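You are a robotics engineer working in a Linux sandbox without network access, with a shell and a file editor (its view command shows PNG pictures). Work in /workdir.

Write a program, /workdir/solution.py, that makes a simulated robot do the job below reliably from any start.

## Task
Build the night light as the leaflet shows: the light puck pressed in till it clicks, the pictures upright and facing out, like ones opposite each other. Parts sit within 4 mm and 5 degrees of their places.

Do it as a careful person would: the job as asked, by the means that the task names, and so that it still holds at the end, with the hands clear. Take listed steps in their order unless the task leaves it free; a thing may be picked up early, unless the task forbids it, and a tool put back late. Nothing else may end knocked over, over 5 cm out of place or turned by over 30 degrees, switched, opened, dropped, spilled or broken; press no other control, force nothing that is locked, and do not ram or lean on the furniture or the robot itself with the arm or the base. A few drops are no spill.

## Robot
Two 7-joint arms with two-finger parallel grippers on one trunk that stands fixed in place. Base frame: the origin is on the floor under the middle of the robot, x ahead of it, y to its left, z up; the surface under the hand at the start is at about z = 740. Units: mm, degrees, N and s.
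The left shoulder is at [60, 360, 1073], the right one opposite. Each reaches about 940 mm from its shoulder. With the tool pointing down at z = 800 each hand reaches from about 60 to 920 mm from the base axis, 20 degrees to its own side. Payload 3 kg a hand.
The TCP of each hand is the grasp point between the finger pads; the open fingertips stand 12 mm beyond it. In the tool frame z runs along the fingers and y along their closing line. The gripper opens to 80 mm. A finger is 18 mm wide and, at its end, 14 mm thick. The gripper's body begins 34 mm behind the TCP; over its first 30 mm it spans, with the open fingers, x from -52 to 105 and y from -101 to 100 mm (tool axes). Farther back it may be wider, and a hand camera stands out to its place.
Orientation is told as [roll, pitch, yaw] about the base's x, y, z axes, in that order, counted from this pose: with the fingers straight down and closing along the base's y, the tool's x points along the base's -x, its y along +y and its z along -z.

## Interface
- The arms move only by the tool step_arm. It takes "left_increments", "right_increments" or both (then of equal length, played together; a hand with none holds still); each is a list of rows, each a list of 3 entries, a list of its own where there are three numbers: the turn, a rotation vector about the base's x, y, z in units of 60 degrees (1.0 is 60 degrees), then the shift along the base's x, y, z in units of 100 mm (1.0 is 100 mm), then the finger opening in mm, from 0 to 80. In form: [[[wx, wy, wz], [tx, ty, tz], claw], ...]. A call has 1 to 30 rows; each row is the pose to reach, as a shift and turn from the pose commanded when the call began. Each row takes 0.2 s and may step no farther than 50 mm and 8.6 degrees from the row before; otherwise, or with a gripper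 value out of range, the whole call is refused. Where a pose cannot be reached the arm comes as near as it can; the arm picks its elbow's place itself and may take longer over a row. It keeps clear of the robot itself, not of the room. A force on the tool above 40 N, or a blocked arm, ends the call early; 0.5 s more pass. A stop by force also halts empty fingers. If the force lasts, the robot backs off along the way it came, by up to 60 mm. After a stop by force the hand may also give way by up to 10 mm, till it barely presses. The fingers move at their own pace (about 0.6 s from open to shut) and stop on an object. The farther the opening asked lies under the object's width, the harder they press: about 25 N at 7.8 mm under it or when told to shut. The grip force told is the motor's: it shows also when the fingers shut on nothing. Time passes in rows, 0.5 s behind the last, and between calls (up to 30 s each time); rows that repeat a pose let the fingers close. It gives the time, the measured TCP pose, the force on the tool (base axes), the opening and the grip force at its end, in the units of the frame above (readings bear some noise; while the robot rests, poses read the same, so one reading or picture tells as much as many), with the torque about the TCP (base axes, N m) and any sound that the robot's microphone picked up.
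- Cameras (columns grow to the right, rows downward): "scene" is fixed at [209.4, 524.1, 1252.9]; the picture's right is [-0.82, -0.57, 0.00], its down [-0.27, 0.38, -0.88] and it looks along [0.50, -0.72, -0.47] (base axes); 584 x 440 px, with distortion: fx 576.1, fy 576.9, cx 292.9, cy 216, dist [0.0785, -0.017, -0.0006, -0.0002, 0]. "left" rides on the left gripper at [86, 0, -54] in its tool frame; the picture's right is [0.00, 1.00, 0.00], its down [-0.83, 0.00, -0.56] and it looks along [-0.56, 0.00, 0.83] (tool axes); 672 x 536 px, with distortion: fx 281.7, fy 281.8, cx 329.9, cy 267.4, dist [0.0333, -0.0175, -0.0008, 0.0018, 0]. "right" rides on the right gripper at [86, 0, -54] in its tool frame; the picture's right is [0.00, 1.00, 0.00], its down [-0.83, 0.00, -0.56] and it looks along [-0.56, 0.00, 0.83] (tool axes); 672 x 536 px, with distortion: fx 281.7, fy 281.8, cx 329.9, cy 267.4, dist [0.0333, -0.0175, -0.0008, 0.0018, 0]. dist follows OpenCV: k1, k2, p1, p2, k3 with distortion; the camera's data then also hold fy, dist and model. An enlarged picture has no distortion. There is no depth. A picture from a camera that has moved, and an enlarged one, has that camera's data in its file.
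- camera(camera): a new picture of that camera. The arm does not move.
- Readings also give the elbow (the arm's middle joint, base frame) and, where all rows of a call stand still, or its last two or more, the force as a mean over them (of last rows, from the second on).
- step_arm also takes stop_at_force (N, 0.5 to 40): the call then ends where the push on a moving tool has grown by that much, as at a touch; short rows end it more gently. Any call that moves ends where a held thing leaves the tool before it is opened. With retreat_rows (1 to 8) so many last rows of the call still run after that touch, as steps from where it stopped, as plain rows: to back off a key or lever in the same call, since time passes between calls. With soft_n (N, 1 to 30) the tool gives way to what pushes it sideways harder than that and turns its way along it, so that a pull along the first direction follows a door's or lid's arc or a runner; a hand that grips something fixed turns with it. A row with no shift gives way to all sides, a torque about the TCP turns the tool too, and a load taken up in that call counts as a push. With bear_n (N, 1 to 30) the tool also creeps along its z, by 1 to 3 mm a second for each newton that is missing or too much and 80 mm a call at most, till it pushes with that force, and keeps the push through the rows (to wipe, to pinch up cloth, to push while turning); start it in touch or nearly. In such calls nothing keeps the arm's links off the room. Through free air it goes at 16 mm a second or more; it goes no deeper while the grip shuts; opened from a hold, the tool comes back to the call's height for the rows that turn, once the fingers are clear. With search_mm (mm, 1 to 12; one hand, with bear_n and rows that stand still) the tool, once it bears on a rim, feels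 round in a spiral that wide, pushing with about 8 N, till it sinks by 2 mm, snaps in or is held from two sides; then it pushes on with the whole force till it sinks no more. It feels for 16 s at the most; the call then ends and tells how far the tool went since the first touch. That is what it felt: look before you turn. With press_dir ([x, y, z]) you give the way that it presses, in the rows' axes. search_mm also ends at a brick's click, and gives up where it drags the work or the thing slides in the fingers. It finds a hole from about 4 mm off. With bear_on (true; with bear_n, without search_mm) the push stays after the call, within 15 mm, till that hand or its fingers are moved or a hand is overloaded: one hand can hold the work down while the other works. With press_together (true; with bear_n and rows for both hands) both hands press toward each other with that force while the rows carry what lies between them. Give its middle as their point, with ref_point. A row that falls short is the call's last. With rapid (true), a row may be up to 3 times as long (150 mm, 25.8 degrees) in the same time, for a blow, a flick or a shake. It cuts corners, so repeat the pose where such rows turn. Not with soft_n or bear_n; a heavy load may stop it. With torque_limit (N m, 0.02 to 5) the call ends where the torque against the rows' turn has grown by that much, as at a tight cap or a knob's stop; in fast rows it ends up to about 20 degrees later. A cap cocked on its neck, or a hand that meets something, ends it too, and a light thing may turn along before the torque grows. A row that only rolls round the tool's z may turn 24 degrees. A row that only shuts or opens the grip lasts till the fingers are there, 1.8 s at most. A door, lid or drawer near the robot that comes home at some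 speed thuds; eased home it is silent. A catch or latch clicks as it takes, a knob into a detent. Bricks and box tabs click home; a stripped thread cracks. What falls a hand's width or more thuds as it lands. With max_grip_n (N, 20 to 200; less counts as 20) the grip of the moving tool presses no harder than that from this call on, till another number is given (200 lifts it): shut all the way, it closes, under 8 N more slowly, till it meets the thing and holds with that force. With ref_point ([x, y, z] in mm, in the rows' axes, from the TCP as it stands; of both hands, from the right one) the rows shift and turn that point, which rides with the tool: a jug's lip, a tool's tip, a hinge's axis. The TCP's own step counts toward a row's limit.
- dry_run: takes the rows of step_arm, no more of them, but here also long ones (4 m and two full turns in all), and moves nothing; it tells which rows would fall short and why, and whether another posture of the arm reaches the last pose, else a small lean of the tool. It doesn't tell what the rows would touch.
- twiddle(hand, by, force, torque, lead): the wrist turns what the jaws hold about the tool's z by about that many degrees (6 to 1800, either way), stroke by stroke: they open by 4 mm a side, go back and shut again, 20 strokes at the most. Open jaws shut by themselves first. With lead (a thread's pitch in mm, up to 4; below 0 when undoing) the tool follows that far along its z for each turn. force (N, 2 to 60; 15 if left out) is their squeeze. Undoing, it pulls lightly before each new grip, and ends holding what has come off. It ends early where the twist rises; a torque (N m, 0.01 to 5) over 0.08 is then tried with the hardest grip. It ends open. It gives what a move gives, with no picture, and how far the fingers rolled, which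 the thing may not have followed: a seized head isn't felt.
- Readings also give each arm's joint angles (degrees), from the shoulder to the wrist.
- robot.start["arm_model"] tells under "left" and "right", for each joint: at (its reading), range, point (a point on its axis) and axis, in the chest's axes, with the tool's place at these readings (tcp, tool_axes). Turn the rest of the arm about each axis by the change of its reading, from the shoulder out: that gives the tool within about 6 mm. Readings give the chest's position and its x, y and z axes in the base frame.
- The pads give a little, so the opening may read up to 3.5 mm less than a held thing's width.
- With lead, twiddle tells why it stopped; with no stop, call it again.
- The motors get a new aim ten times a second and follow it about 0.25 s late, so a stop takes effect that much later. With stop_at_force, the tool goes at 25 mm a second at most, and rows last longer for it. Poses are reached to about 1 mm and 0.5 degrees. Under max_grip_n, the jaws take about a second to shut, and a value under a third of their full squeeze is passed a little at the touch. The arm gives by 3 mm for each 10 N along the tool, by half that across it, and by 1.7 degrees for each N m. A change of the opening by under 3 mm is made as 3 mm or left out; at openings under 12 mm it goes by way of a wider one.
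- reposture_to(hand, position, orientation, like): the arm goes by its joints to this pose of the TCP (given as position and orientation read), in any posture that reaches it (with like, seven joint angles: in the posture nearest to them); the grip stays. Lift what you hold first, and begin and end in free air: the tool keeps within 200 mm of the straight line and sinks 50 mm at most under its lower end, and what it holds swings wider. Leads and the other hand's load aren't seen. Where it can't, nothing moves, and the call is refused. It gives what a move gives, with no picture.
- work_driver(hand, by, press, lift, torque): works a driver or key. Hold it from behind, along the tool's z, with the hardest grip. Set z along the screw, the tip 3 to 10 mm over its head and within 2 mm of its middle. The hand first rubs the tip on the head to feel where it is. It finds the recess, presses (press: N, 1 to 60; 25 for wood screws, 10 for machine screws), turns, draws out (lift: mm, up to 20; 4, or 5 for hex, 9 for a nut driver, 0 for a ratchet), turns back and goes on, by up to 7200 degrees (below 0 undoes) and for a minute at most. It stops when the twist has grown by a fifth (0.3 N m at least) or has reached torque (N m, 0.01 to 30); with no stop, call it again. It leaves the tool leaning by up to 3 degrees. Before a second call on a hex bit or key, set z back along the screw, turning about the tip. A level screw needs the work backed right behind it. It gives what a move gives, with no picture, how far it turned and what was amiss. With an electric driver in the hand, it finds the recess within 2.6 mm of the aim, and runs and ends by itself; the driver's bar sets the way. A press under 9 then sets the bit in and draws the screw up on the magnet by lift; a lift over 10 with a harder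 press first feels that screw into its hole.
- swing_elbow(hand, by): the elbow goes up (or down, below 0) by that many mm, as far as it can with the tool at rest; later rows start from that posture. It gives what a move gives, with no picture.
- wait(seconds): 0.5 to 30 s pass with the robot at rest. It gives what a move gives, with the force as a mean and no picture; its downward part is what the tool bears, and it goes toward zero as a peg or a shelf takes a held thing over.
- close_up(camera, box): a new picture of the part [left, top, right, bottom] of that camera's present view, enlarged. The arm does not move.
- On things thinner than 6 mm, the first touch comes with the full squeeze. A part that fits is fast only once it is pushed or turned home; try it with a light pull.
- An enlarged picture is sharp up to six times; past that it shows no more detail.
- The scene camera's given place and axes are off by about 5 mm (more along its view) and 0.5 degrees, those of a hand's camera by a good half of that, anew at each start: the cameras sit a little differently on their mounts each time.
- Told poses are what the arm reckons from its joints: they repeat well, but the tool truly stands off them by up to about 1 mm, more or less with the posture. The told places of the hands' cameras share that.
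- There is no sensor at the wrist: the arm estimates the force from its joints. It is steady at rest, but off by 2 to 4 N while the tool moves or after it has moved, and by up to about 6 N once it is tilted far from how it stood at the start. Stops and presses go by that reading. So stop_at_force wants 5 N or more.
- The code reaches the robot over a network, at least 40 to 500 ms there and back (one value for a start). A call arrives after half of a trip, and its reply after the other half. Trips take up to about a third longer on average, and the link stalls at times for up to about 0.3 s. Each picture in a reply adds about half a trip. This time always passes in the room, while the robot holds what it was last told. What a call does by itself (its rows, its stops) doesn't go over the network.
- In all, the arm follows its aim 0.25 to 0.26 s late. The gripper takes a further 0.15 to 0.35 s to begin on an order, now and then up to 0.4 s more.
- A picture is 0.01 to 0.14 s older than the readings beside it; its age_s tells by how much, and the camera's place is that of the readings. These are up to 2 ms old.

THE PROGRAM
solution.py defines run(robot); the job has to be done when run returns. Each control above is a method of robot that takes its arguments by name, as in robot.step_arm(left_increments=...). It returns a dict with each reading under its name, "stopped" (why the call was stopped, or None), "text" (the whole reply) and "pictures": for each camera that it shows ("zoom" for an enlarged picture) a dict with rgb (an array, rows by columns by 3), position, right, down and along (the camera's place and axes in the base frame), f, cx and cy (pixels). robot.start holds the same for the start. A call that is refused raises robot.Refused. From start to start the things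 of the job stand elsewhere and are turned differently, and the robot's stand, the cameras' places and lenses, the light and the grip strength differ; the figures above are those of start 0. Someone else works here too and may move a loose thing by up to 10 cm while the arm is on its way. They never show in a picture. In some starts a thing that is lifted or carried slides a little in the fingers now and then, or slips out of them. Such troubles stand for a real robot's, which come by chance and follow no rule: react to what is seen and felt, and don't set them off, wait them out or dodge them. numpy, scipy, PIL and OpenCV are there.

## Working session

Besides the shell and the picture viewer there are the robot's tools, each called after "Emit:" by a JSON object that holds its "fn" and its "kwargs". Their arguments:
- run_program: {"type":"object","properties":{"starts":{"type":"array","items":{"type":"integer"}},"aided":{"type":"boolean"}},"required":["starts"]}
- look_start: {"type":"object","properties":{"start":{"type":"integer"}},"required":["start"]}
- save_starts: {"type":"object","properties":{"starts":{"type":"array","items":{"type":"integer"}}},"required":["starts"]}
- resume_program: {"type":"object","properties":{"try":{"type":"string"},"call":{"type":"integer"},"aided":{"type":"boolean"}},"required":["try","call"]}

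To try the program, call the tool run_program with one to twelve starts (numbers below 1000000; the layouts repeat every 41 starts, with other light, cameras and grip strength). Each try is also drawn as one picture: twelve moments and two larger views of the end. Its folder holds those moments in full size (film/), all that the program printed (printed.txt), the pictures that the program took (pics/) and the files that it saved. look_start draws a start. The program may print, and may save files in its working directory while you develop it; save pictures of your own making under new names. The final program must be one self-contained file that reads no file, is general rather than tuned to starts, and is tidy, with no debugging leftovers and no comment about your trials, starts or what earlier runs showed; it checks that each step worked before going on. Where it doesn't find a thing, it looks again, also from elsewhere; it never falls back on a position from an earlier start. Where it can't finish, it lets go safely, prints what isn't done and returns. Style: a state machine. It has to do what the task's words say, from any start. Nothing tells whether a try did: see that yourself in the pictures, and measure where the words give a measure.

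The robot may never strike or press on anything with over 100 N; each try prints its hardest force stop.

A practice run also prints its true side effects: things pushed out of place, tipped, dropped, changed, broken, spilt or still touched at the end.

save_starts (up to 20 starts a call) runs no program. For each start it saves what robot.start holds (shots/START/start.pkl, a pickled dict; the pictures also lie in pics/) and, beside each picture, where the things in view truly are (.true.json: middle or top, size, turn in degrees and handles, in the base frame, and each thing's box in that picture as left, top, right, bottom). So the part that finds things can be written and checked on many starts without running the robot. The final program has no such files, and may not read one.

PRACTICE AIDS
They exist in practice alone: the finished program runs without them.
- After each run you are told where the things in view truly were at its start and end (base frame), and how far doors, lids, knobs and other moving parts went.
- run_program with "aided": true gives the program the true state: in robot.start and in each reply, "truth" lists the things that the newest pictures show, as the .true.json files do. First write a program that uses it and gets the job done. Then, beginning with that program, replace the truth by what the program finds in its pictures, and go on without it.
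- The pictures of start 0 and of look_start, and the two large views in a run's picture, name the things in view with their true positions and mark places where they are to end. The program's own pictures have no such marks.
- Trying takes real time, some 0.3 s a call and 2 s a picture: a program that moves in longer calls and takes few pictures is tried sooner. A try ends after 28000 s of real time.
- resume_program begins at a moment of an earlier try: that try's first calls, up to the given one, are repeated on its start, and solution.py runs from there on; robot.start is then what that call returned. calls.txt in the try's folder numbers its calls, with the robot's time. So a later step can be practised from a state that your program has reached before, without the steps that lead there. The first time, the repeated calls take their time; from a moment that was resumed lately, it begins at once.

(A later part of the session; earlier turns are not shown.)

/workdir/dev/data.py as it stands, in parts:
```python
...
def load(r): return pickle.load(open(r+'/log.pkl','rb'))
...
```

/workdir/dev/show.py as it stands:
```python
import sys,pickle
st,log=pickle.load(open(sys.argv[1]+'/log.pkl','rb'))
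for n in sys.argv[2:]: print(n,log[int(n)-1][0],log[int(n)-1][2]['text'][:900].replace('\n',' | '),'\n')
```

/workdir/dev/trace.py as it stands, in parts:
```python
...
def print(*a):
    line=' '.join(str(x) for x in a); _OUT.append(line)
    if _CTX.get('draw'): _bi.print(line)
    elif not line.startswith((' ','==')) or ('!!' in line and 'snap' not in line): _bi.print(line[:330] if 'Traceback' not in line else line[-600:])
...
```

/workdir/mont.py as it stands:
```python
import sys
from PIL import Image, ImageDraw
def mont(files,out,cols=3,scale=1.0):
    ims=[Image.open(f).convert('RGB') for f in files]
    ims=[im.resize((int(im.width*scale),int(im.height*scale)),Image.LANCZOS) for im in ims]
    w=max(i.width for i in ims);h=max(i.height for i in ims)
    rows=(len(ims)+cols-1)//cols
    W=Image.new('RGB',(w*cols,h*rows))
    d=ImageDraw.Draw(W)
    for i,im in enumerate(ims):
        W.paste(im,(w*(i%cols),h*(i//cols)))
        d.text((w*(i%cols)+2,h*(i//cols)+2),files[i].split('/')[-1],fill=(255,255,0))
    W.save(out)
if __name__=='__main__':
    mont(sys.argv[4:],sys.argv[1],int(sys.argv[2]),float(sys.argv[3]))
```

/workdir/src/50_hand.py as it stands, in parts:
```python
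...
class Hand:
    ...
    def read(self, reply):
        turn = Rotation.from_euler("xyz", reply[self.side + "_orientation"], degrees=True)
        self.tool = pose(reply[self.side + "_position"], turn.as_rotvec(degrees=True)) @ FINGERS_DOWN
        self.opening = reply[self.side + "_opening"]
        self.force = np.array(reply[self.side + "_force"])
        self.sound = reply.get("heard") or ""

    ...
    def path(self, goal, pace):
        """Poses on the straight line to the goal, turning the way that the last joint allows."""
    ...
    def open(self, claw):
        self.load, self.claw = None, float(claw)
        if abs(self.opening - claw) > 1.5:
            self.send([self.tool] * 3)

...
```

```bash
cd /workdir && cut -c1-175 runs/011_start0/trace.txt | sed -n '/== locate roof/,$p'; cut -c1-175 runs/011_start5/trace.txt | awk '/== locate panel/{n++} n==3||n==4'
```

```text
== locate roof [350] cpu 21
    [351] r [ 622.4 -346.7  875.4] [-0.1 -0.1 75.1] F [ 1.9  0.7 -0.3] o 80.0 0.0    q [-20  21  22 125 -12  37 -65]
    [352] r [ 623.2 -347.9  849.1] [-0.2  0.1 74.8] F [ 0.8 -0.1  0.5] o 80.0 0.0    q [-19  24  20 124 -15  34 -64]
    [353] r [ 621.6 -348.   848.7] [-0.1  0.1 74.8] F [ 1.3 -1.2  0.2] o 80.0 0.0    q [-19  24  20 125 -15  34 -63]
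    [354] r [ 622.4 -347.3  848.9] [ 0.3 -0.2 75.3] F [ 1.9 -0.5 -0.3] o 80.0 0.0    q [-20  24  20 124 -14  34 -64]
    fit[355] ROOF at [ 625.14 -350.54  744.29] yaw -15.8 lean [0. 0.] moved [ 2.64 -3.04  0.29] [ 0.    0.   -0.84] support 0.95
== grasp roof [355] cpu 21
    [356] r [ 622.4 -347.3  848.9] [ 0.2 -0.2 75.3] F [ 1.8 -0.6 -0.3] o 40.0 0.0    q [-20  24  20 124 -14  34 -64]
    [357] r [ 625.4 -350.5  811.5] [ 0.2  0.5 74.3] F [ 0.1 -0.2 -1.3] o 40.0 0.0    q [-17  29  17 123 -17  31 -61]
    [358] r [ 625.7 -350.7  811.2] [ 0.  -0.3 74. ] F [ 1.   0.  -1.2] o 40.0 0.1    q [-18  29  18 123 -17  30 -62]
    fit[359] ROOF at [ 625.49 -350.79  744.34] yaw -15.9 lean [0. 0.] moved [ 0.35 -0.24  0.05] [ 0.    0.   -0.01] support 0.95
    [360] r [ 624.3 -349.7  788.7] [ 0.  -0.3 74. ] F [-0.3 -0.1 -0.5] o 40.0 0.1 {'stop_at_force': 8}   q [-17  32  16 122 -18  28 -60]
    [361] r [ 625.3 -350.8  789.1] [-0.1  0.4 74.5] F [-0.1  1.2  0.5] o 40.0 0.1    q [-16  32  16 122 -19  28 -60]
    [362] r [ 625.3 -351.   790.3] [ 0.  -0.3 74. ] F [ 0.3  1.1 -0.1] o 40.0 0.2    q [-17  32  16 122 -18  28 -61]
    [363] r [ 624.7 -350.   789. ] [ 0.3  0.1 74. ] F [-0.3  1.8 -0.9] o 40.0 0.1    q [-17  32  16 122 -18  28 -60]
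    [364] r [ 624.7 -350.   789.2] [-0.1  0.4 74. ] F [-0.6  1.5 -0.6] o 20.9 25.1 {'max_grip_n': 60}   q [-16  32  16 122 -19  28 -60]
    [365] r [ 625.  -350.6  812.1] [ 0.3  0.1 74. ] F [ 1.6 -1.4 -2.5] o 20.9 24.8    q [-18  29  18 123 -17  31 -62]
== carry roof [365] cpu 21
    [366] r [ 624.9 -350.5  908.9] [ 0.1 -0.3 74.1] F [-0.2  0.4 -2.9] o 20.9 25.2    q [-21  17  22 124  -9  41 -67]
    [367] r [642.1 -73.3 910.5] [ 0.1 -0.3 20.1] F [ 0.2 -0.6 -0.7] o 20.9 25.0    q [  9  29  20 104 -12  48  14]
    [368] r [641.  -71.7 911.3] [ 0.   0.2 19.7] F [-0.5 -0.1 -1.4] o 20.9 25.1    q [  9  29  19 104 -12  49  14]
    [369] r [641.7 -72.8 911. ] [ 0.   0.2 19.7] F [ 0.1  0.  -1.4] o 20.8 25.2    q [  9  29  19 104 -12  49  14]
== align roof [369] cpu 21
    fit[371] CORNER_POSTS at [641.21 -72.68 760.24] yaw 19.7 lean [-0.  0.] moved [-0.31 -0.06  1.46] [-0.    0.    0.01] support 0.87
    fit[371] CORNER_POSTS at [642.47 -73.45 758.71] yaw 19.6 lean [-0.  0.] moved [ 1.26 -0.77 -1.53] [ 0.    0.   -0.18] support 0.93
    fit[371] ROOF at [641.32 -72.91 865.89] yaw -70.1 lean [ 0.25 -0.07] moved [-0.23 -0.06 -0.11] [ 0.32 -0.26  0.22] support 0.89
    [372] r [641.5 -72.4 894.3] [-0.4  0.2 19.2] F [ 0.6  0.3 -1.9] o 20.8 24.6    q [ 10  31  19 104 -13  47  16]
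    [373] r [641.2 -72.2 895.9] [-0.3  0.2 19.8] F [ 0.9 -0.4 -1.6] o 20.8 25.5    q [  9  31  19 104 -13  48  15]
    fit[375] CORNER_POSTS at [642.31 -69.13 758.77] yaw 20.8 lean [-0.  0.] moved [ 0.79  3.49 -0.01] [ 0.   -0.    1.02] support 0.81
    fit[375] CORNER_POSTS at [636.   -68.69 763.32] yaw 20.7 lean [-0.  0.] moved [-6.31  0.44  4.55] [-0.    0.   -0.05] support 0.71
    fit[375] ROOF at [640.67 -72.18 850.12] yaw -70.6 lean [-2.07 -0.22] moved [-0.24  0.35 -0.67] [-2.04 -0.06 -0.66] support 0.65
    fit[375] ROOF at [640.76 -71.87 849.11] yaw -70.4 lean [-1.06  0.45] moved [-0.14  0.66 -1.68] [-1.03  0.62 -0.4 ] support 0.65
    fit[375] ROOF at [640.77 -71.73 848.97] yaw -70.2 lean [-0.83  0.59] moved [ 5.04  2.66 -2.21] [ 1.56 -5.83 -0.17] support 0.64
    fit[375] ROOF at [640.92 -72.48 850.65] yaw -70.1 lean [-0.08 -0.58] moved [-5.16 -1.82 -0.43] [-2.41  6.18 -0.16] support 0.56
    fit[375] ROOF at [640.48 -73.33 840.93] yaw -70.1 lean [-3.37  8.68] moved [  9.84   2.89 -11.29] [ 1.38 -4.32 -0.04] support 0.36
    fit[375] ROOF at [641.81 -71.98 851.51] yaw -70.0 lean [  3.91 -10.92] moved [-9.37 -3.15 -0.52] [-0.79  2.43 -0.09] support 0.36
    [376] r [643.4 -70.3 896.1] [ 0.7 -0.4 20.7] F [ 1.  -0.7 -2.7] o 20.8 25.4    q [  9  31  19 104 -13  47  13]
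    [377] r [642.  -70.9 895.5] [ 0.7 -0.4 21.2] F [ 1.8  0.3 -2.1] o 20.8 25.7    q [  9  31  20 104 -13  46  13]
    fit[379] CORNER_POSTS at [642.25 -68.89 758.77] yaw 20.2 lean [-0.  0.] moved [ 0.73  3.73 -0.  ] [ 0.   -0.    0.51] support 0.87
    fit[379] CORNER_POSTS at [642.45 -73.39 758.67] yaw 19.6 lean [-0.  0.] moved [ 0.2 -4.5 -0.1] [ 0.    0.   -0.67] support 0.97
    fit[379] ROOF at [641.75 -70.14 850.31] yaw -68.8 lean [ 0.43 -0.32] moved [ 0.03 -0.5   1.58] [ 0.35 -0.55  0.19] support 0.58
    fit[379] ROOF at [641.74 -69.6  850.23] yaw -69.2 lean [-0.65 -1.34] moved [0.03 0.04 1.5 ] [-0.73 -1.57 -0.19] support 0.53
    fit[379] ROOF at [641.63 -70.16 848.73] yaw -69.0 lean [-0.72  1.13] moved [ 5.23  1.55 -0.32] [ 1.73 -5.63 -0.08] support 0.51
    fit[379] ROOF at [641.94 -68.62 847.76] yaw -68.6 lean [ 0.77 -0.07] moved [-5.09 -1.04 -1.34] [-1.86  6.21  0.48] support 0.56
    fit[379] ROOF at [640.76 -69.66 841.51] yaw -68.9 lean [-3.09  8.15] moved [ 9.6   4.09 -8.56] [ 1.9  -5.13 -0.07] support 0.33
    fit[379] ROOF at [641.24 -70.4  850.9 ] yaw -68.3 lean [ 4.11 -8.86] moved [-11.02  -4.83   0.74] [-1.16  3.91  0.78] support 0.31
    [380] r [642.3 -69.7 893. ] [ 0.1  0.  20.2] F [ 0.1 -2.1 -1.5] o 20.8 24.8    q [  9  31  19 104 -13  47  15]
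    [381] r [643.1 -68.9 894.4] [ 0.6  0.1 20.2] F [-0.6 -1.1 -2.6] o 20.8 24.6    q [  9  31  19 103 -13  47  14]
    fit[383] CORNER_POSTS at [642.13 -69.41 758.76] yaw 20.4 lean [-0.  0.] moved [ 0.61  3.21 -0.02] [0.   0.   0.72] support 0.70
    fit[383] CORNER_POSTS at [642.45 -73.45 758.66] yaw 19.6 lean [-0.  0.] moved [ 0.32 -4.04 -0.1 ] [-0.    0.   -0.88] support 0.97
    fit[383] ROOF at [642.59 -68.49 849.28] yaw -69.7 lean [0.55 0.11] moved [ 0.07 -0.14  0.08] [0.39 0.01 0.12] support 0.59
    fit[383] ROOF at [642.27 -68.07 848.72] yaw -70.3 lean [-1.52  0.52] moved [-0.25  0.28 -0.48] [-1.68  0.41 -0.53] support 0.64
    fit[383] ROOF at [642.32 -68.14 848.62] yaw -70.6 lean [-1.59  0.81] moved [ 4.97  2.11 -0.96] [ 0.62 -5.89 -0.81] support 0.63
    fit[383] ROOF at [642.65 -67.87 849.02] yaw -70.0 lean [-0.28 -0.95] moved [-5.04 -1.42 -0.48] [-2.84  5.52 -0.2 ] support 0.56
    fit[383] ROOF at [641.46 -68.44 840.33] yaw -69.9 lean [-3.6   9.09] moved [  9.19   3.69 -10.31] [ 1.04 -4.16 -0.21] support 0.35
    fit[383] ROOF at [643.27 -68.37 850.44] yaw -69.8 lean [ 3.62 -9.99] moved [-9.53 -3.79 -0.03] [-1.38  3.04  0.08] support 0.37
    [384] r [642.  -70.9 894.8] [ 1.9 -1.1 20.7] F [-1.  -0.9 -1.7] o 20.8 24.9    q [  8  31  20 105 -12  45  12]
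    [385] r [643.  -72.2 893.7] [ 1.8 -0.6 21.2] F [-0.6 -0.4 -0.1] o 20.8 25.0    q [  8  31  20 105 -12  46  12]
    [386] r [642.4 -71.5 894.1] [ 1.9 -1.1 20.7] F [-0.1  0.6 -0.9] o 20.8 25.3    q [  8  31  20 105 -12  45  12]
== insert roof [386] cpu 27
    [387] r [643.4 -70.7 887. ] [ 1.4 -1.  21.2] F [ 1.2 -0.1  2. ] o 20.9 24.8 {'stop_at_force': 8}   q [  8  32  19 105 -12  45  13]
    [388] r [643.4 -70.8 885.7] [ 2.  -1.2 21. ] F [ 1.6  0.2 -1.7] o 20.9 24.8 {'stop_at_force': 8} stopped in row 7 (right hand): the force on the tool changed by as much as
    [389] r [642.  -71.9 897.8] [ 1.9 -0.7 21. ] F [ 0.8  0.9 -2.8] o 20.9 25.2    q [  8  30  20 105 -11  46  12]
   short 14.39735170757649
== align roof [389] cpu 27
    fit[391] CORNER_POSTS at [642.49 -69.   758.66] yaw 20.7 lean [-0.  0.] moved [ 0.97  3.62 -0.12] [0.   0.   0.92] support 0.75
    fit[391] CORNER_POSTS at [648.78 -74.96 755.35] yaw 20.6 lean [-0.  0.] moved [ 6.29 -5.96 -3.31] [ 0.   -0.   -0.09] support 0.77
    fit[391] ROOF at [639.2  -71.85 851.95] yaw -69.4 lean [-2.14  3.41] moved [-2.18 -1.96 -0.21] [-2.11  3.19  0.09] support 0.66
    fit[391] ROOF at [639.2  -71.85 851.95] yaw -69.4 lean [-2.14  3.41] moved [-2.18 -1.96 -0.21] [-2.11  3.19  0.09] support 0.67
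    fit[391] ROOF at [639.2  -71.85 851.95] yaw -69.4 lean [-2.14  3.4 ] moved [ 3.01  0.05 -0.53] [ 0.4  -3.34 -0.09] support 0.66
    fit[391] ROOF at [642.96 -68.98 844.05] yaw -69.3 lean [ 1.63 -4.09] moved [-3.62 -1.08 -8.46] [-0.89  2.21  0.47] support 0.39
    fit[391] ROOF at [638.4  -71.34 850.8 ] yaw -69.5 lean [-2.43  5.21] moved [ 7.32  2.55 -2.68] [ 2.59 -8.08 -0.4 ] support 0.52
    fit[391] ROOF at [639.69 -70.95 856.65] yaw -69.4 lean [ 3.46 -9.84] moved [-12.02  -4.99   3.1 ] [-1.6   2.99  0.57] support 0.36
    [392] r [643.2 -70.9 895. ] [ 2.8 -4.4 21. ] F [ 1.5  0.3 -1.5] o 20.9 24.9    q [  7  30  20 108 -11  40  12]
    fit[394] CORNER_POSTS at [642.48 -69.16 758.8 ] yaw 21.0 lean [-0.  0.] moved [0.96 3.46 0.02] [0.   0.   1.22] support 0.86
    fit[394] CORNER_POSTS at [648.71 -75.05 755.98] yaw 20.6 lean [-0.  0.] moved [ 6.24 -5.89 -2.81] [ 0.   -0.   -0.37] support 0.76
    fit[394] ROOF at [642.97 -68.6  848.39] yaw -69.4 lean [0.01 0.24] moved [ 0.07  0.51 -0.71] [-0.02 -0.04 -0.03] support 0.71
    fit[394] ROOF at [642.97 -68.6  848.39] yaw -69.4 lean [0.01 0.23] moved [ 0.07  0.52 -0.7 ] [-0.02 -0.04 -0.03] support 0.71
    fit[394] ROOF at [642.97 -68.6  848.39] yaw -69.4 lean [0.01 0.24] moved [ 5.28  2.55 -1.  ] [ 2.51 -6.55 -0.37] support 0.71
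    fit[394] ROOF at [643.22 -68.75 849.09] yaw -69.6 lean [ 0.36 -0.7 ] moved [-4.91 -1.64 -0.39] [-2.19  5.55  0.14] support 0.64
    fit[394] ROOF at [641.07 -68.49 840.34] yaw -68.4 lean [-3.01  8.56] moved [  8.51   4.7  -10.03] [ 2.17 -4.7   0.31] support 0.36
    fit[394] ROOF at [643.97 -68.52 848.75] yaw -69.4 lean [ 3.97 -9.67] moved [-9.31 -3.36 -1.8 ] [-1.17  3.07  0.66] support 0.37
    [395] r [642.2 -71.5 894.7] [ 2.8 -4.4 21. ] F [ 1.1 -0.1 -1.6] o 20.9 25.0    q [  7  29  20 108 -11  40  12]
== insert roof [395] cpu 30
    [396] r [642.4 -71.8 886.1] [ 2.4 -4.9 21.5] F [ 1.1  0.1 -1.1] o 20.9 25.0 {'stop_at_force': 8}   q [  8  30  20 109 -12  38  12]
    [397] r [643.1 -71.  883.3] [ 2.4 -4.8 21.4] F [ 0.8 -1.   4.4] o 20.9 25.1 {'stop_at_force': 8}   q [  8  31  19 108 -12  38  12]
    [398] r [643.1 -71.1 883.2] [ 2.3 -4.8 21.4] F [1.4 0.1 0.2] o 29.0 0.1    q [  8  30  19 108 -12  38  12]
   short -1.2082430012829946
== check roof [398] cpu 30
    [399] r [642.5 -70.7 905.5] [ 2.8 -4.7 21.3] F [1.5 0.8 0.3] o 29.0 0.0    q [  7  28  20 108 -11  40  11]
    [400] r [642.4 -70.6 905.3] [ 2.8 -4.7 21.3] F [1.5 0.8 0.4] o 80.0 0.1    q [  7  28  20 108 -11  40  11]
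    [401] r [642.6 -70.9 940.4] [ 2.8 -4.7 21.4] F [ 1.7  1.1 -0.5] o 80.0 0.1    q [  6  25  21 108  -9  44  10]
    fit[402] BASE at [641.47 -72.38 739.86] yaw 19.8 lean [-0.  0.] moved [-0.05  0.24  1.08] [-0.    0.    0.06] support 0.99
    fit[403] ROOF at [641.86 -71.49 838.22] yaw -69.7 lean [-0.03  0.02] moved [-0.62 -2.33  0.42] [-0.03  0.02 -0.69] support 0.96
== next_part roof [403] cpu 31
== finish  [403] cpu 31
    [404] l [ 449.2   20.6 1040.5] [  0.  -32.5 -25.3] F [-0.7 -0.8 -0.3] o 79.6 0.0    q [ 35 -12   4 148 -29  14  41]
    [405] r [ 641.8  -71.1 1039.9] [ 2.8 -4.7 21.3] F [ 1.3  0.7 -0.7] o 80.0 0.2    q [  5  18  23 103  -5  56   8]
    [406] l [ 419.5  400.4 1060.2] [-0.4 -0.1  0. ] F [-1.8 -0.5  0.5] o 79.6 0.1    q [ 23 -37 -27 152 -18  63   8]
    [407] r [ 420.7 -400.4 1059.7] [0.3 0.1 0.1] F [ 1.5 -0.4 -0.3] o 80.0 0.0    q [-11 -32   4 152   3  61  -9]
The night light is built.
== locate panel [261] cpu 15
    [262] r [ 720.7 -184.2  879. ] [-0.1 -0.4 87.8] F [-0.2 -0.5  0.1] o 80.0 0.0    q [ -4  39  23  95 -18  50 -62]
    fit[263] PANEL at [ 724.55 -180.27  744.09] yaw -3.3 lean [0. 0.] moved [4.26 4.58 0.09] [ 0.   0.  -1.3] support 0.97
== grasp panel [263] cpu 15
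    [264] r [ 720.6 -184.   879. ] [-0.1 -0.3 88. ] F [ 0.8 -0.2  1.6] o 21.6 0.0    q [ -4  39  23  95 -18  50 -63]
    [265] r [ 723.9 -179.8  845.3] [ 0.2  0.3 87. ] F [ 0.2 -1.7 -0.4] o 21.6 0.0    q [ -3  43  21  93 -19  48 -61]
    [266] r [ 724.5 -181.   845.3] [-0.1 -0.3 86.5] F [ 1.  -0.2 -0.4] o 21.6 0.1    q [ -3  42  21  94 -19  47 -60]
    fit[267] PANEL at [ 724.39 -184.27  744.21] yaw -3.2 lean [ 0. -0.] moved [-0.15 -4.    0.12] [ 0.   -0.    0.11] support 1.00
    [268] r [ 723.9 -181.4  878. ] [-0.2  0.2 86.5] F [ 0.5 -1.4  0.8] o 21.6 0.0    q [ -3  39  22  94 -18  50 -61]
== locate panel [268] cpu 15
    [269] r [ 724.6 -180.4  879.1] [-0.2  0.1 86.5] F [ 1.4 -1.   1.1] o 79.7 0.1    q [ -3  39  22  94 -18  50 -61]
    [270] r [ 724.1 -180.3  879. ] [ 0.3  0.  86.9] F [-1.2 -1.6 -0.9] o 79.7 0.1    q [ -4  40  22  93 -18  51 -62]
    fit[271] PANEL at [ 724.12 -184.14  744.25] yaw -3.2 lean [0. 0.] moved [-0.43 -3.87  0.16] [0.   0.   0.07] support 1.00
== grasp panel [271] cpu 15
    [272] r [ 724.3 -180.2  879.1] [ 0.3  0.  86.9] F [-0.2 -0.4 -1.3] o 22.4 0.0    q [ -4  40  22  93 -18  51 -61]
    [273] r [ 724.7 -183.6  845.1] [ 0.1 -0.1 86.9] F [ 1.6 -1.7  1.5] o 22.4 0.1    q [ -3  43  21  93 -19  48 -61]
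    [274] r [ 723.7 -185.3  845.1] [-0.5  0.1 86.5] F [ 0.  -0.2 -0.1] o 22.4 0.1    q [ -3  42  21  94 -19  47 -60]
    [275] r [ 723.8 -183.   845.3] [ 0.2 -0.1 87. ] F [-0.4 -1.5 -0.9] o 22.4 0.2    q [ -3  42  21  94 -19  48 -61]
    [276] r [ 724.4 -184.6  845. ] [ 0.1  0.2 86.6] F [2.  0.2 0.7] o 22.4 0.0    q [ -3  42  21  94 -19  48 -61]
    fit[277] PANEL at [ 724.29 -184.71  744.37] yaw -3.2 lean [-0. -0.] moved [ 0.17 -0.57  0.12] [-0.   -0.    0.03] support 1.00
    [278] r [ 723.6 -183.8  819. ] [ 0.1  0.2 86.6] F [ 0.7 -1.5 -0.7] o 22.4 0.1 {'stop_at_force': 8}   q [ -2  45  20  93 -20  46 -60]
    [279] r [ 724.5 -183.5  819.7] [-0.1 -0.2 87. ] F [0.4 0.1 0.8] o 22.4 0.1    q [ -3  45  20  93 -20  45 -61]
    [280] r [ 723.9 -185.2  818.7] [-0.1 -0.2 87. ] F [ 2.2 -1.8 -0.3] o 22.4 0.0    q [ -3  45  20  94 -20  45 -61]
    [281] r [ 724.4 -183.7  819.3] [-0.1 -0.2 86.5] F [ 1.2 -0.5  0.3] o 22.4 0.1    q [ -2  45  20  93 -20  45 -60]
    [282] r [ 724.6 -183.7  819.3] [ 0.2  0.  86.5] F [ 1.5 -0.9  0.7] o 3.0 36.5 {'max_grip_n': 40}   q [ -2  45  20  93 -20  46 -60]
    [283] r [ 723.7 -184.3  843.3] [-0.2  0.1 86.8] F [ 1.1 -2.7 -2. ] o 3.0 36.6    q [ -3  42  21  94 -19  47 -61]
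== carry panel [283] cpu 16
    [284] r [ 723.3 -184.9  938.6] [-0.1  0.1 86.8] F [ 1.6  0.2 -0.5] o 3.0 35.6    q [ -5  34  23  93 -16  56 -63]
    [285] r [644.4   3.7 942.5] [-0.2  0.2 84.9] F [ 1.7 -0.3  0.5] o 3.0 35.8    q [ 11  34  26  92 -17  57 -43]
    [286] r [644.7   2.3 941.7] [ 0.  -0.4 84.4] F [ 1.4 -0.9  0.9] o 3.0 36.2    q [ 10  34  26  92 -17  57 -43]
    [287] r [644.8   2.5 941.7] [ 0.3  0.3 84.9] F [-0.4 -0.1 -1. ] o 3.0 35.9    q [ 11  35  26  92 -17  58 -43]
== align panel [287] cpu 16
    fit[289] GATE at [644.36   2.96 759.94] yaw -5.0 lean [0. 0.] moved [0.05 0.28 0.15] [0.   0.   0.25] support 0.86
    fit[289] GATE at [644.7    2.49 759.45] yaw -5.2 lean [0. 0.] moved [ 0.34 -0.47 -0.5 ] [ 0.  -0.  -0.2] support 0.95
    fit[289] PANEL at [644.37   1.48 866.67] yaw -5.1 lean [-0.3   0.33] moved [-0.   -0.66 -0.03] [-0.03  0.01 -0.  ] support 0.96
    [290] r [644.2   4.2 925. ] [-0.2  0.1 84.9] F [ 1.3 -1.2 -0.6] o 3.0 35.8    q [ 11  36  25  93 -18  55 -43]
    fit[292] GATE at [644.31   3.15 759.88] yaw -5.0 lean [0. 0.] moved [0.   0.47 0.09] [0.   0.   0.21] support 0.88
    fit[292] GATE at [644.78   2.42 759.45] yaw -5.2 lean [0. 0.] moved [ 0.48 -0.74 -0.43] [ 0.   -0.   -0.17] support 0.93
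    fit[292] PANEL at [644.49   3.4  849.96] yaw -5.1 lean [-0.12 -0.23] moved [ 0.05  0.01 -0.01] [ 0.03 -0.05 -0.02] support 0.98
    [293] r [644.3   3.9 925.3] [ 0.  -0.4 84.9] F [ 2.6 -0.2  0.5] o 3.0 35.7    q [ 11  36  25  93 -17  55 -43]
== insert panel [293] cpu 16
    [294] r [644.2   3.8 914.6] [ 0.2  0.2 85.4] F [ 1.  -0.4  0.2] o 3.0 36.2 {'stop_at_force': 8}   q [ 11  37  25  93 -18  55 -43]
    [295] r [644.1   4.  837.9] [-0.2  0.1 84.9] F [ 1.6 -0.6 -1.4] o 3.0 35.7 {'stop_at_force': 10}   q [ 12  44  24  93 -22  48 -40]
    [296] r [644.7   3.3 835.3] [ 0.  -0.1 84.9] F [ 1.8 -1.6  0.7] o 3.0 36.0 {'stop_at_force': 8} stopped in row 7 (right hand): the force on the tool changed by as much as 
    [297] r [644.7   3.3 835.2] [ 0.   0.  84.9] F [ 1.8 -1.5  0.3] o 11.1 0.0    q [ 12  44  24  93 -22  47 -40]
   short 0.2778931478011373
== check panel [297] cpu 17
    [298] r [644.2   3.5 860. ] [ 0.  -0.1 84.9] F [-0.7 -1.6 -2.1] o 11.1 0.0    q [ 11  42  25  93 -21  49 -41]
    [299] r [644.1   3.5 860. ] [ 0.   0.  84.9] F [-0.7 -1.6 -2.1] o 79.7 0.0    q [ 11  42  25  93 -21  49 -41]
    [300] r [644.1   3.1 895.4] [ 0.   0.  84.9] F [-0.2 -1.3 -1.4] o 79.7 0.0    q [ 10  39  26  93 -20  53 -42]
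    fit[301] BASE at [687.93  -0.75 739.85] yaw -5.2 lean [0. 0.] moved [-0.19  0.6   0.06] [ 0.   -0.    0.06] support 0.94
    fit[302] PANEL at [644.4    1.05 764.28] yaw -5.0 lean [-0.05 -0.02] moved [ 0.09 -2.11  4.4 ] [-0.05 -0.02  0.01] support 0.98
== next_part panel [302] cpu 17
```

```bash
cd /workdir && cat > dev/judge.py <<'E'
"""judge.py RUN...: from the recorded truth: odd places of things, and whether the lamp was built."""
import sys,pickle,numpy as np,re,os
for d in sys.argv[1:]:
    if not os.path.exists(d+'/log.pkl'): print('##',d,'no log'); continue
    st,log=pickle.load(open(d+'/log.pkl','rb'))
    home=[x for x in st.get('truth') or []]; said=set(); out=[]; base=None; hands={}; last={}
    for i,(n,k,r) in enumerate(log):
        for s in('left','right'):
            if s+'_position' in r: hands[s]=np.array(r[s+'_position'])
        tr=r.get('truth') or []
        for x in tr:
            if x['name']=='lamp base': base=x
        for x in tr:
            c=np.array(x['centre'])
            if any(y['name']==x['name'] and np.linalg.norm(c-y['centre'])<3 for y in home): continue
            if i<6 and sum(y['name']==x['name'] for y in home)<{'lamp post':4,'whale panel':2,'jellyfish panel':2}.get(x['name'],1): home.append(x); continue
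            if any(np.linalg.norm(t-c)<62 for t in hands.values()) and (x['tilt']<6): continue
            if x is not base and base and np.linalg.norm(c[:2]-base['centre'][:2])<66 and x['tilt']<4: continue
            key=(x['name'],*np.round(c/12),x['tilt']//6)
            if key not in said:
                said.add(key); out.append(f"[{i+1}] {x['name']} {c.astype(int).tolist()} yaw {x['yaw']:.0f} tilt {x['tilt']}")
        if tr: last=tr
    heard=[f"{i+1}:{r['heard']}" for i,(n,k,r) in enumerate(log) if r.get('heard')]
    verdict='?'
    if last and base:
        a=np.radians(base['yaw']);R=np.array([[np.cos(a),np.sin(a)],[-np.sin(a),np.cos(a)]]);bad=[];pan=[]
        for x in last:
            p=R@(np.array(x['centre'][:2])-base['centre'][:2]);z=x['foot_top_z'][0];nm=x['name'];dy=(x['yaw']-base['yaw']+45)%90-45
            if 'tray' in nm or x is base: continue
            q,zz,y={'light puck':(p,754,0),'yellow diffuser':(p,772,0),'lamp roof':(p,838,dy),'lamp post':(abs(p)-44,747,dy)}.get(nm,(np.sort(abs(p))-(0,44),760,dy))
            if np.linalg.norm(q)>2.5 or abs(z-zz)>(0.5 if 'puck' in nm else 1.5) or abs(y)>3 or x['tilt']>2: bad.append((nm,q.round(1).tolist(),z,round(y),x['tilt']))
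            if 'panel' in nm:
                pan.append((nm,p)); o=np.degrees(np.arctan2(x['centre'][1]-base['centre'][1],x['centre'][0]-base['centre'][0]))
                if abs((x['yaw']-o-90+180)%360-180)>10: bad.append((nm,'faces in'))
        for nm in('whale panel','jellyfish panel'):
            if np.linalg.norm(sum(p for n,p in pan if n==nm))>6: bad.append((nm,'not opposite'))
        verdict=('OK' if not bad else f'BAD {bad}')+f' ({len(last)} seen)'
    states=re.findall(r'^== (\w+)',open(d+'/trace.txt').read(),re.M)
    extra={s:states.count(s) for s in sorted(set(states)) if states.count(s)>({'next_part':12,'make_room':2}.get(s,11 if s in('locate','grasp','carry','align','insert','check') else 1 if s in('survey','press','finish','inspect') else 0))}
    print('##',d[5:],verdict,heard[:6],'calls',len(log),'t',log[-1][2].get('clock'),extra or '')
    for o in out[:7]: print('     ',o)
E
python3 dev/judge.py runs/011_start* | cut -c1-220 | head -60
```

```text
## 011_start0 BAD [('light puck', [0.0, 0.0], 755.0, 0, 0)] (14 seen) [] calls 407 t 548.7 {'align': 12, 'grasp': 12, 'insert': 12, 'locate': 12}
      [19] lamp base [641, -72, 750] yaw -161 tilt 0
      [122] lamp base [642, -72, 750] yaw -160 tilt 0
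## 011_start1 BAD [('light puck', [0.0, 0.0], 755.0, 0, 0)] (12 seen) [] calls 371 t 551.7 
      [9] night light leaflet [1044, 113, 873] yaw -93 tilt 0
      [19] lamp base [690, 1, 750] yaw -139 tilt 0
## 011_start2 OK (14 seen) ['49:snap'] calls 370 t 445.1 
## 011_start3 OK (13 seen) ['54:snap'] calls 388 t 493.3 
      [149] lamp base [682, 25, 750] yaw -77 tilt 0
## 011_start4 BAD [('light puck', [0.0, 0.0], 755.0, 0, 0)] (12 seen) [] calls 389 t 535.1 
      [20] lamp base [696, -5, 750] yaw -43 tilt 0
## 011_start5 BAD [('light puck', [0.0, 0.0], 755.0, 0, 0)] (13 seen) [] calls 376 t 437.2 {'grasp': 12, 'locate': 12}
## 011_start7 OK (13 seen) ['51:snap'] calls 375 t 466.9 
      [10] empty spool half [819, 30, 453] yaw 90 tilt 0
      [21] lamp base [681, -18, 750] yaw 41 tilt 0
      [30] teal refill coil [819, 190, 433] yaw 90 tilt 0
      [30] orange hub [794, 430, 442] yaw 90 tilt 0
## 011_start8 BAD [('light puck', [0.0, 0.0], 755.0, 0, 0)] (12 seen) [] calls 381 t 495.6 
      [11] night light leaflet [1023, -12, 873] yaw -93 tilt 0
      [22] lamp base [677, -31, 750] yaw -17 tilt 0
      [119] lamp base [679, -33, 750] yaw -16 tilt 0
```

```bash
cd /workdir && ls runs/009_start1 runs/006_start1 | head -30; head -12 runs/009_start1/calls.txt | cut -c1-160; wc -l runs/00[4-9]*/calls.txt | tail -25; python3 - <<'E'
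import pickle,os
for d in ['runs/009_start1','runs/011_start1']:
    if not os.path.exists(d+'/log.pkl'): continue
    st,log=pickle.load(open(d+'/log.pkl','rb'))
    last=None
    for i,(n,k,r) in enumerate(log[:40]):
        s=[x['centre'] for x in r.get('truth') or [] if x['name'] in('light puck','yellow diffuser')]
        if s!=last: print(d,i+1,r.get('clock'),r.get('left_position'),s); last=s
E
```

```text
runs/006_start1:
calls.txt
film
film.png
pics
printed.txt
solution.py

runs/009_start1:
calls.txt
film
film.png
log.pkl
pics
printed.txt
solution.py
1 1.5 s step_arm
2 5.0 s step_arm
3 7.0 s step_arm
4 13.4 s step_arm
5 16.2 s step_arm
6 18.0 s step_arm
7 18.3 s close_up
8 20.1 s step_arm
9 22.1 s step_arm
10 22.4 s close_up
11 25.7 s step_arm
12 26.0 s close_up
   31 runs/004_start6/calls.txt
   22 runs/005_start6/calls.txt
   65 runs/006_start1/calls.txt
   41 runs/007_start0/calls.txt
   41 runs/007_start1/calls.txt
   41 runs/007_start2/calls.txt
   41 runs/007_start3/calls.txt
   41 runs/007_start4/calls.txt
   41 runs/007_start5/calls.txt
   41 runs/007_start6/calls.txt
   41 runs/007_start7/calls.txt
   41 runs/007_start8/calls.txt
   41 runs/007_start9/calls.txt
   41 runs/008_start10/calls.txt
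   41 runs/008_start12/calls.txt
   41 runs/008_start13/calls.txt
   41 runs/008_start15/calls.txt
   41 runs/008_start17/calls.txt
   41 runs/008_start18/calls.txt
   41 runs/008_start19/calls.txt
   68 runs/009_start1/calls.txt
  883 totalTraceback (most recent call last):
  File "<stdin>", line 4, in <module>
ValueError: too many values to unpack (expected 2)
```

```bash
cd /workdir && python3 - <<'E' 2>&1 | cut -c1-200 | head -30
import pickle,os
for d in ['runs/009_start1','runs/011_start1']:
    o=pickle.load(open(d+'/log.pkl','rb'))
    log=o[1] if isinstance(o,tuple) else o
    last=None
    for i,(n,k,r) in enumerate(log[:40]):
        s=[x['centre'] for x in r.get('truth') or [] if x['name'] in('light puck','yellow diffuser')]
        if s!=last: print(d,i+1,r.get('clock'),r.get('left_position'),s); last=s
E
head -c 1500 runs/006_start1/printed.txt; grep -n "aided\|truth" runs/009_start1/solution.py | head -5
```

```text
Traceback (most recent call last):
  File "<stdin>", line 6, in <module>
ValueError: too many values to unpack (expected 3)
left go [ 560.  300. 1000.] -> [559.2 299.8 999.6] [-0.1, -0.1, 0.0] F [ 1.3 -1.8  0.3] open 80.1 0.1 q [6.0, -2.6, 0.8, 133.0, 0.2, 49.4, 6.7] None None 
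right go [741. -25. 900.] -> [741.4 -25.8 900.3] [0.0, -0.1, 40.2] F [ 0. -1.  0.] open 0.0 32.3 q [18.6, 50.0, 11.3, 68.7, -9.8, 62.1, -9.6] None None 
right go [741. -25. 785.] -> [741.3 -24.9 785.8] [0.0, -0.1, 40.1] F [-0.1 -0.5  1. ] open 0.0 32.0 q [19.6, 60.7, 10.0, 66.8, -10.9, 53.3, -9.1] None None 
right go [741. -25. 755.] -> [740.9 -25.1 766.1] [0.0, 0.0, 40.1] F [-0.6  0.6  2. ] open 0.0 32.3 q [19.8, 63.0, 9.7, 65.7, -11.0, 52.2, -9.1] stopped in row 12 (right hand): the force on the tool changed by as much as was asked; the commanded pose now lies on the row's line, as far along as the tool got None 
right go [741. -25. 800.] -> [741.2 -25.  800.2] [0.0, -0.1, 40.1] F [-0.3 -0.2  1.9] open 0.0 31.8 q [19.5, 59.1, 10.1, 67.6, -10.7, 54.2, -9.1] None None 
right go [764.8 -53.3 800. ] -> [764.8 -53.9 799.8] [-0.1, 0.0, 40.1] F [-0.3  0.1  0.7] open 50.1 0.1 q [17.4, 61.5, 9.7, 63.0, -10.5, 56.2, -12.2] None None 
right go [764.8 -53.3 767. ] -> [764.9 -53.2 766.7] [-0.2, 0.0, 40.2] F [ 0.2 -0.7  1.2] open 50.1 0.0 q [17.8, 65.4, 9.4, 60.9, -10.6, 54.4, -12.2] None None 
right go [764.8 -53.3 767. ] -> [765.  -52.8 766.8] [-0.2, 0.0, 40.1] F [-1.3 -0.3  1.4] open 35.1 25.1 q [17.8, 65.4, 9.3, 60.8, -10.7, 54.4, -12.2] None None 
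clock: 16.2
left_position: [559.9, 299.4, 999.7]
left_orientation: [0.0, 0.0, 0.1]
l41:def things(r,name): return [t for t in (r['truth']['things'] if isinstance(r['truth'],dict) else r['truth']) if name in t['name']]
```

```bash
cd /workdir && python3 - <<'E' 2>&1 | cut -c1-200 | head -30
import pickle,os
o=pickle.load(open('runs/009_start1/log.pkl','rb'))
print(type(o),len(o),type(o[0]), list(o[0])[:12] if isinstance(o[0],dict) else [type(x) for x in o[0]])
last=None
for i,e in enumerate(o):
    r=e if isinstance(e,dict) else e[-1]
    tr=r.get('truth') or []
    s=[x['centre'] for x in tr if x['name'] in('light puck','yellow diffuser')]
    if s!=last and i<30: print(i,r.get('clock'),r.get('p'),r.get('left_position'),s); last=s
E
head -24 runs/009_start1/printed.txt | cut -c1-110; sed -n 1,30p runs/009_start1/calls.txt | tr '\n' ' '
```

```text
<class 'list'> 15 <class 'dict'> ['tag', 'side', 'kind', 'pic', 'p', 'R', 'p2', 'R2', 'opening', 'o2']
0 None [677.7 179.9 819.5] None []
left [678.  180.3 779.5] 27.9 21.9 None
left [677.9 180.2 779.5] 27.9 22.1 stopped in row 11 (left hand): the force on the tool changed by as much as 
left [683.8 272.1 776.6] 0.0 12.0 None
left [775.9 205.9 834.8] 15.9 41.1 None
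right [ 743.5 -316.3  789.4] 20.7 41.0 None
1 1.5 s step_arm 2 5.0 s step_arm 3 7.0 s step_arm 4 13.4 s step_arm 5 16.2 s step_arm 6 18.0 s step_arm 7 18.3 s close_up 8 20.1 s step_arm 9 22.1 s step_arm 10 22.4 s close_up 11 25.7 s step_arm 12 26.0 s close_up 13 29.2 s step_arm 14 31.0 s step_arm 15 34.2 s step_arm 16 36.2 s step_arm 17 38.0 s step_arm 18 39.4 s step_arm 19 46.0 s step_arm 20 48.8 s step_arm 21 50.4 s step_arm 22 50.7 s close_up 23 52.5 s step_arm 24 54.8 s step_arm 25 55.1 s close_up 26 58.5 s step_arm 27 59.0 s close_up 28 62.3 s step_arm 29 64.2 s step_arm 30 67.2 s step_arm 
```

```bash
cd /workdir && python3 - <<'E' 2>&1 | cut -c1-200 | head -40
import pickle,numpy as np
from scipy.spatial.transform import Rotation as R
np.set_printoptions(precision=2,suppress=True)
for d in ['runs/011_start8','runs/011_start3']:
    st,log=pickle.load(open(d+'/log.pkl','rb'))
    for s in('left','right'):
        p=np.array(st[s+'_position']);r=R.from_euler('xyz',st[s+'_orientation'],degrees=True);E=[];A=[];runs=0;big=[]
        for i,(n,k,rep) in enumerate(log):
            if s+'_increments' not in k: continue
            w,t,c=k[s+'_increments'][-1]
            p=p+100*np.array(t);r=R.from_rotvec(60*np.array(w),degrees=True)*r
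            m=np.array(rep[s+'_position']);mr=R.from_euler('xyz',rep[s+'_orientation'],degrees=True)
            if rep['stopped']: p,r=m,mr; continue
            e=m-p;E.append(e);A.append((mr*r.inv()).as_rotvec(degrees=True))
            if np.linalg.norm(e)>2.5: big.append((i+1,e.round(1).tolist()))
        E=np.array(E);A=np.array(A)
        print(d,s,len(E),'mean',E.mean(0),'med abs',np.median(abs(E),0),'diff',np.median(abs(np.diff(E,axis=0)),0),'ang',np.median(abs(A),0),np.median(abs(np.diff(A,axis=0)),0),big[:5])
E
python3 dev/show.py runs/011_start2 49 | cut -c1-1200
```

```text
runs/011_start8 left 151 mean [0.01 0.17 0.09] med abs [0.29 0.45 0.33] diff [0.2  0.28 0.34] ang [0.1  0.1  0.11] [0.1  0.1  0.09] [(50, [1.0, -0.5, 7.6]), (51, [0.7, -0.3, 8.0]), (56, [1.4, -1.8, 10
runs/011_start8 right 128 mean [-0.2  -0.27  0.29] med abs [0.27 0.41 0.25] diff [0.21 0.23 0.3 ] ang [0.19 0.19 0.13] [0.1 0.1 0.1] [(314, [0.0, -0.0, 4.8]), (315, [-0.1, -0.0, 4.8]), (341, [0.5, -0.
runs/011_start3 left 168 mean [-0.46  0.32 -0.01] med abs [0.69 0.44 0.34] diff [0.2 0.3 0.3] ang [0.1 0.1 0.1] [0.1  0.1  0.08] [(54, [0.3, 0.0, 9.4]), (119, [-0.9, 0.3, 4.3]), (120, [-1.0, 0.5, 4.2]
runs/011_start3 right 114 mean [-0.72 -0.16 -0.07] med abs [0.75 0.3  0.36] diff [0.29 0.24 0.3 ] ang [0.1  0.11 0.16] [0.1  0.1  0.06] [(311, [0.0, 0.0, 3.9]), (312, [-0.1, -0.1, 3.9]), (341, [0.0, -
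49 step_arm clock: 64.7 | left_position: [619.3, 20.6, 784.4] | left_orientation: [0.1, 0.0, -12.8] | left_force: [-0.4, 0.0, 0.4] | left_torque: [0.08, -0.11, -0.1] | left_opening: 20.6 | left_grasp_force: 0.1 | left_joint angles: [24.4, 42.3, 7.2, 101.7, -8.3, 36.5, 23.7] | left_elbow: [305.1, 237.9, 1251.0] | right_position: [419.6, -399.3, 1059.8] | right_orientation: [0.0, 0.1, -0.3] | right_force: [1.1, 1.4, 0.2] | right_torque: [-0.2, 0.17, 0.09] | right_opening: 80.0 | right_grasp_force: 0.0 | right_joint angles: [-0.2, -32.8, -5.7, 152.0, -3.6, 60.8, -3.0] | right_elbow: [-42.1, -368.0, 1383.0] | left joints allow a turn about the tool's z of: [260.0, -130.0] | chest position: [-0.1, 0.1, 1072.9] | chest axes: [[1.0, 0.0, 0.0], [0.0, 1.0, 0.0], [0.0, 0.0, 1.0]] | heard: snap | stopped in row 18 (left hand): the force on the tool changed by as much as was asked; the commanded pose now lies on the row's line, as far along as the tool 
```

```bash
cd /workdir && ls runs/011_start3/pics | sed -n '150,175p' | tr '\n' ' '; grep -n '^== \(align\|check\) \(panel\|roof\)' runs/011_start3/trace.txt | tr '\n' ' '; python3 - <<'E'
import glob,pickle
st,log=pickle.load(open('runs/011_start3/log.pkl','rb'))
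files=sorted((f for f in glob.glob('runs/011_start3/pics/*.png') if '/000_' not in f),key=lambda f:int(f.split('/')[-1].split('_')[0]))
k=0;out=[]
for i,(n,kw,r) in enumerate(log):
    for p in r['pictures']:
        if i>215 and n=='close_up': out.append((i+1,kw['camera'][0],files[k].split('/')[-1]))
        k+=1
print(out)
E
```

```text
326_zoom.png 328_zoom.json 328_zoom.png 331_zoom.json 331_zoom.png 339_zoom.json 339_zoom.png 340_zoom.json 340_zoom.png 345_zoom.json 345_zoom.png 346_zoom.json 346_zoom.png 356_zoom.json 356_zoom.png 357_zoom.json 357_zoom.png 361_zoom.json 361_zoom.png 366_zoom.json 366_zoom.png 374_zoom.json 374_zoom.png 375_zoom.json 375_zoom.png 377_zoom.json 301:== align panel [244] cpu 14 316:== check panel [254] cpu 15 339:== align panel [272] cpu 16 355:== check panel [283] cpu 16 376:== align panel [299] cpu 17 394:== check panel [312] cpu 18 419:== align panel [332] cpu 19 434:== check panel [342] cpu 19 461:== align roof [364] cpu 20 493:== check roof [379] cpu 24 [(224, 'l', '257_zoom.png'), (225, 'l', '258_zoom.png'), (233, 'r', '267_zoom.png'), (237, 'r', '271_zoom.png'), (245, 'r', '280_zoom.png'), (246, 'l', '281_zoom.png'), (248, 'r', '283_zoom.png'), (249, 'l', '284_zoom.png'), (258, 'r', '294_zoom.png'), (259, 'r', '295_zoom.png'), (262, 'r', '298_zoom.png'), (266, 'r', '302_zoom.png'), (273, 'r', '310_zoom.png'), (274, 'l', '311_zoom.png'), (276, 'r', '313_zoom.png'), (277, 'l', '314_zoom.png'), (287, 'r', '325_zoom.png'), (288, 'r', '326_zoom.png'), (290, 'r', '328_zoom.png'), (293, 'r', '331_zoom.png'), (300, 'r', '339_zoom.png'), (301, 'l', '340_zoom.png'), (306, 'r', '345_zoom.png'), (307, 'l', '346_zoom.png'), (316, 'r', '356_zoom.png'), (317, 'r', '357_zoom.png'), (321, 'r', '361_zoom.png'), (326, 'r', '366_zoom.png'), (333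, 'r', '374_zoom.png'), (334, 'l', '375_zoom.png'), (336, 'r', '377_zoom.png'), (337, 'l', '378_zoom.png'), (346, 'r', '388_zoom.png'), (347, 'r', '389_zoom.png'), (351, 'r', '393_zoom.png'), (355, 'r', '397_zoom.png'), (365, 'r', '407_zoom.png'), (366, 'l', '408_zoom.png'), (368, 'r', '411_zoom.png'), (369, 'l', '412_zoom.png'), (371, 'r', '414_zoom.png'), (372, 'l', '415_zoom.png'), (374, 'r', '417_zoom.png'), (375, 'l', '418_zoom.png'), (383, 'r', '426_zoom.png'), (384, 'r', '427_zoom.png')]
```

```bash
cd /workdir && P=runs/011_start3/pics; python3 mont.py pics/m1.jpg 4 0.45 $P/284_zoom.png $P/314_zoom.png $P/346_zoom.png $P/378_zoom.png $P/411_zoom.png $P/412_zoom.png $P/389_zoom.png $P/427_zoom.png
```

```text
(no output)
```

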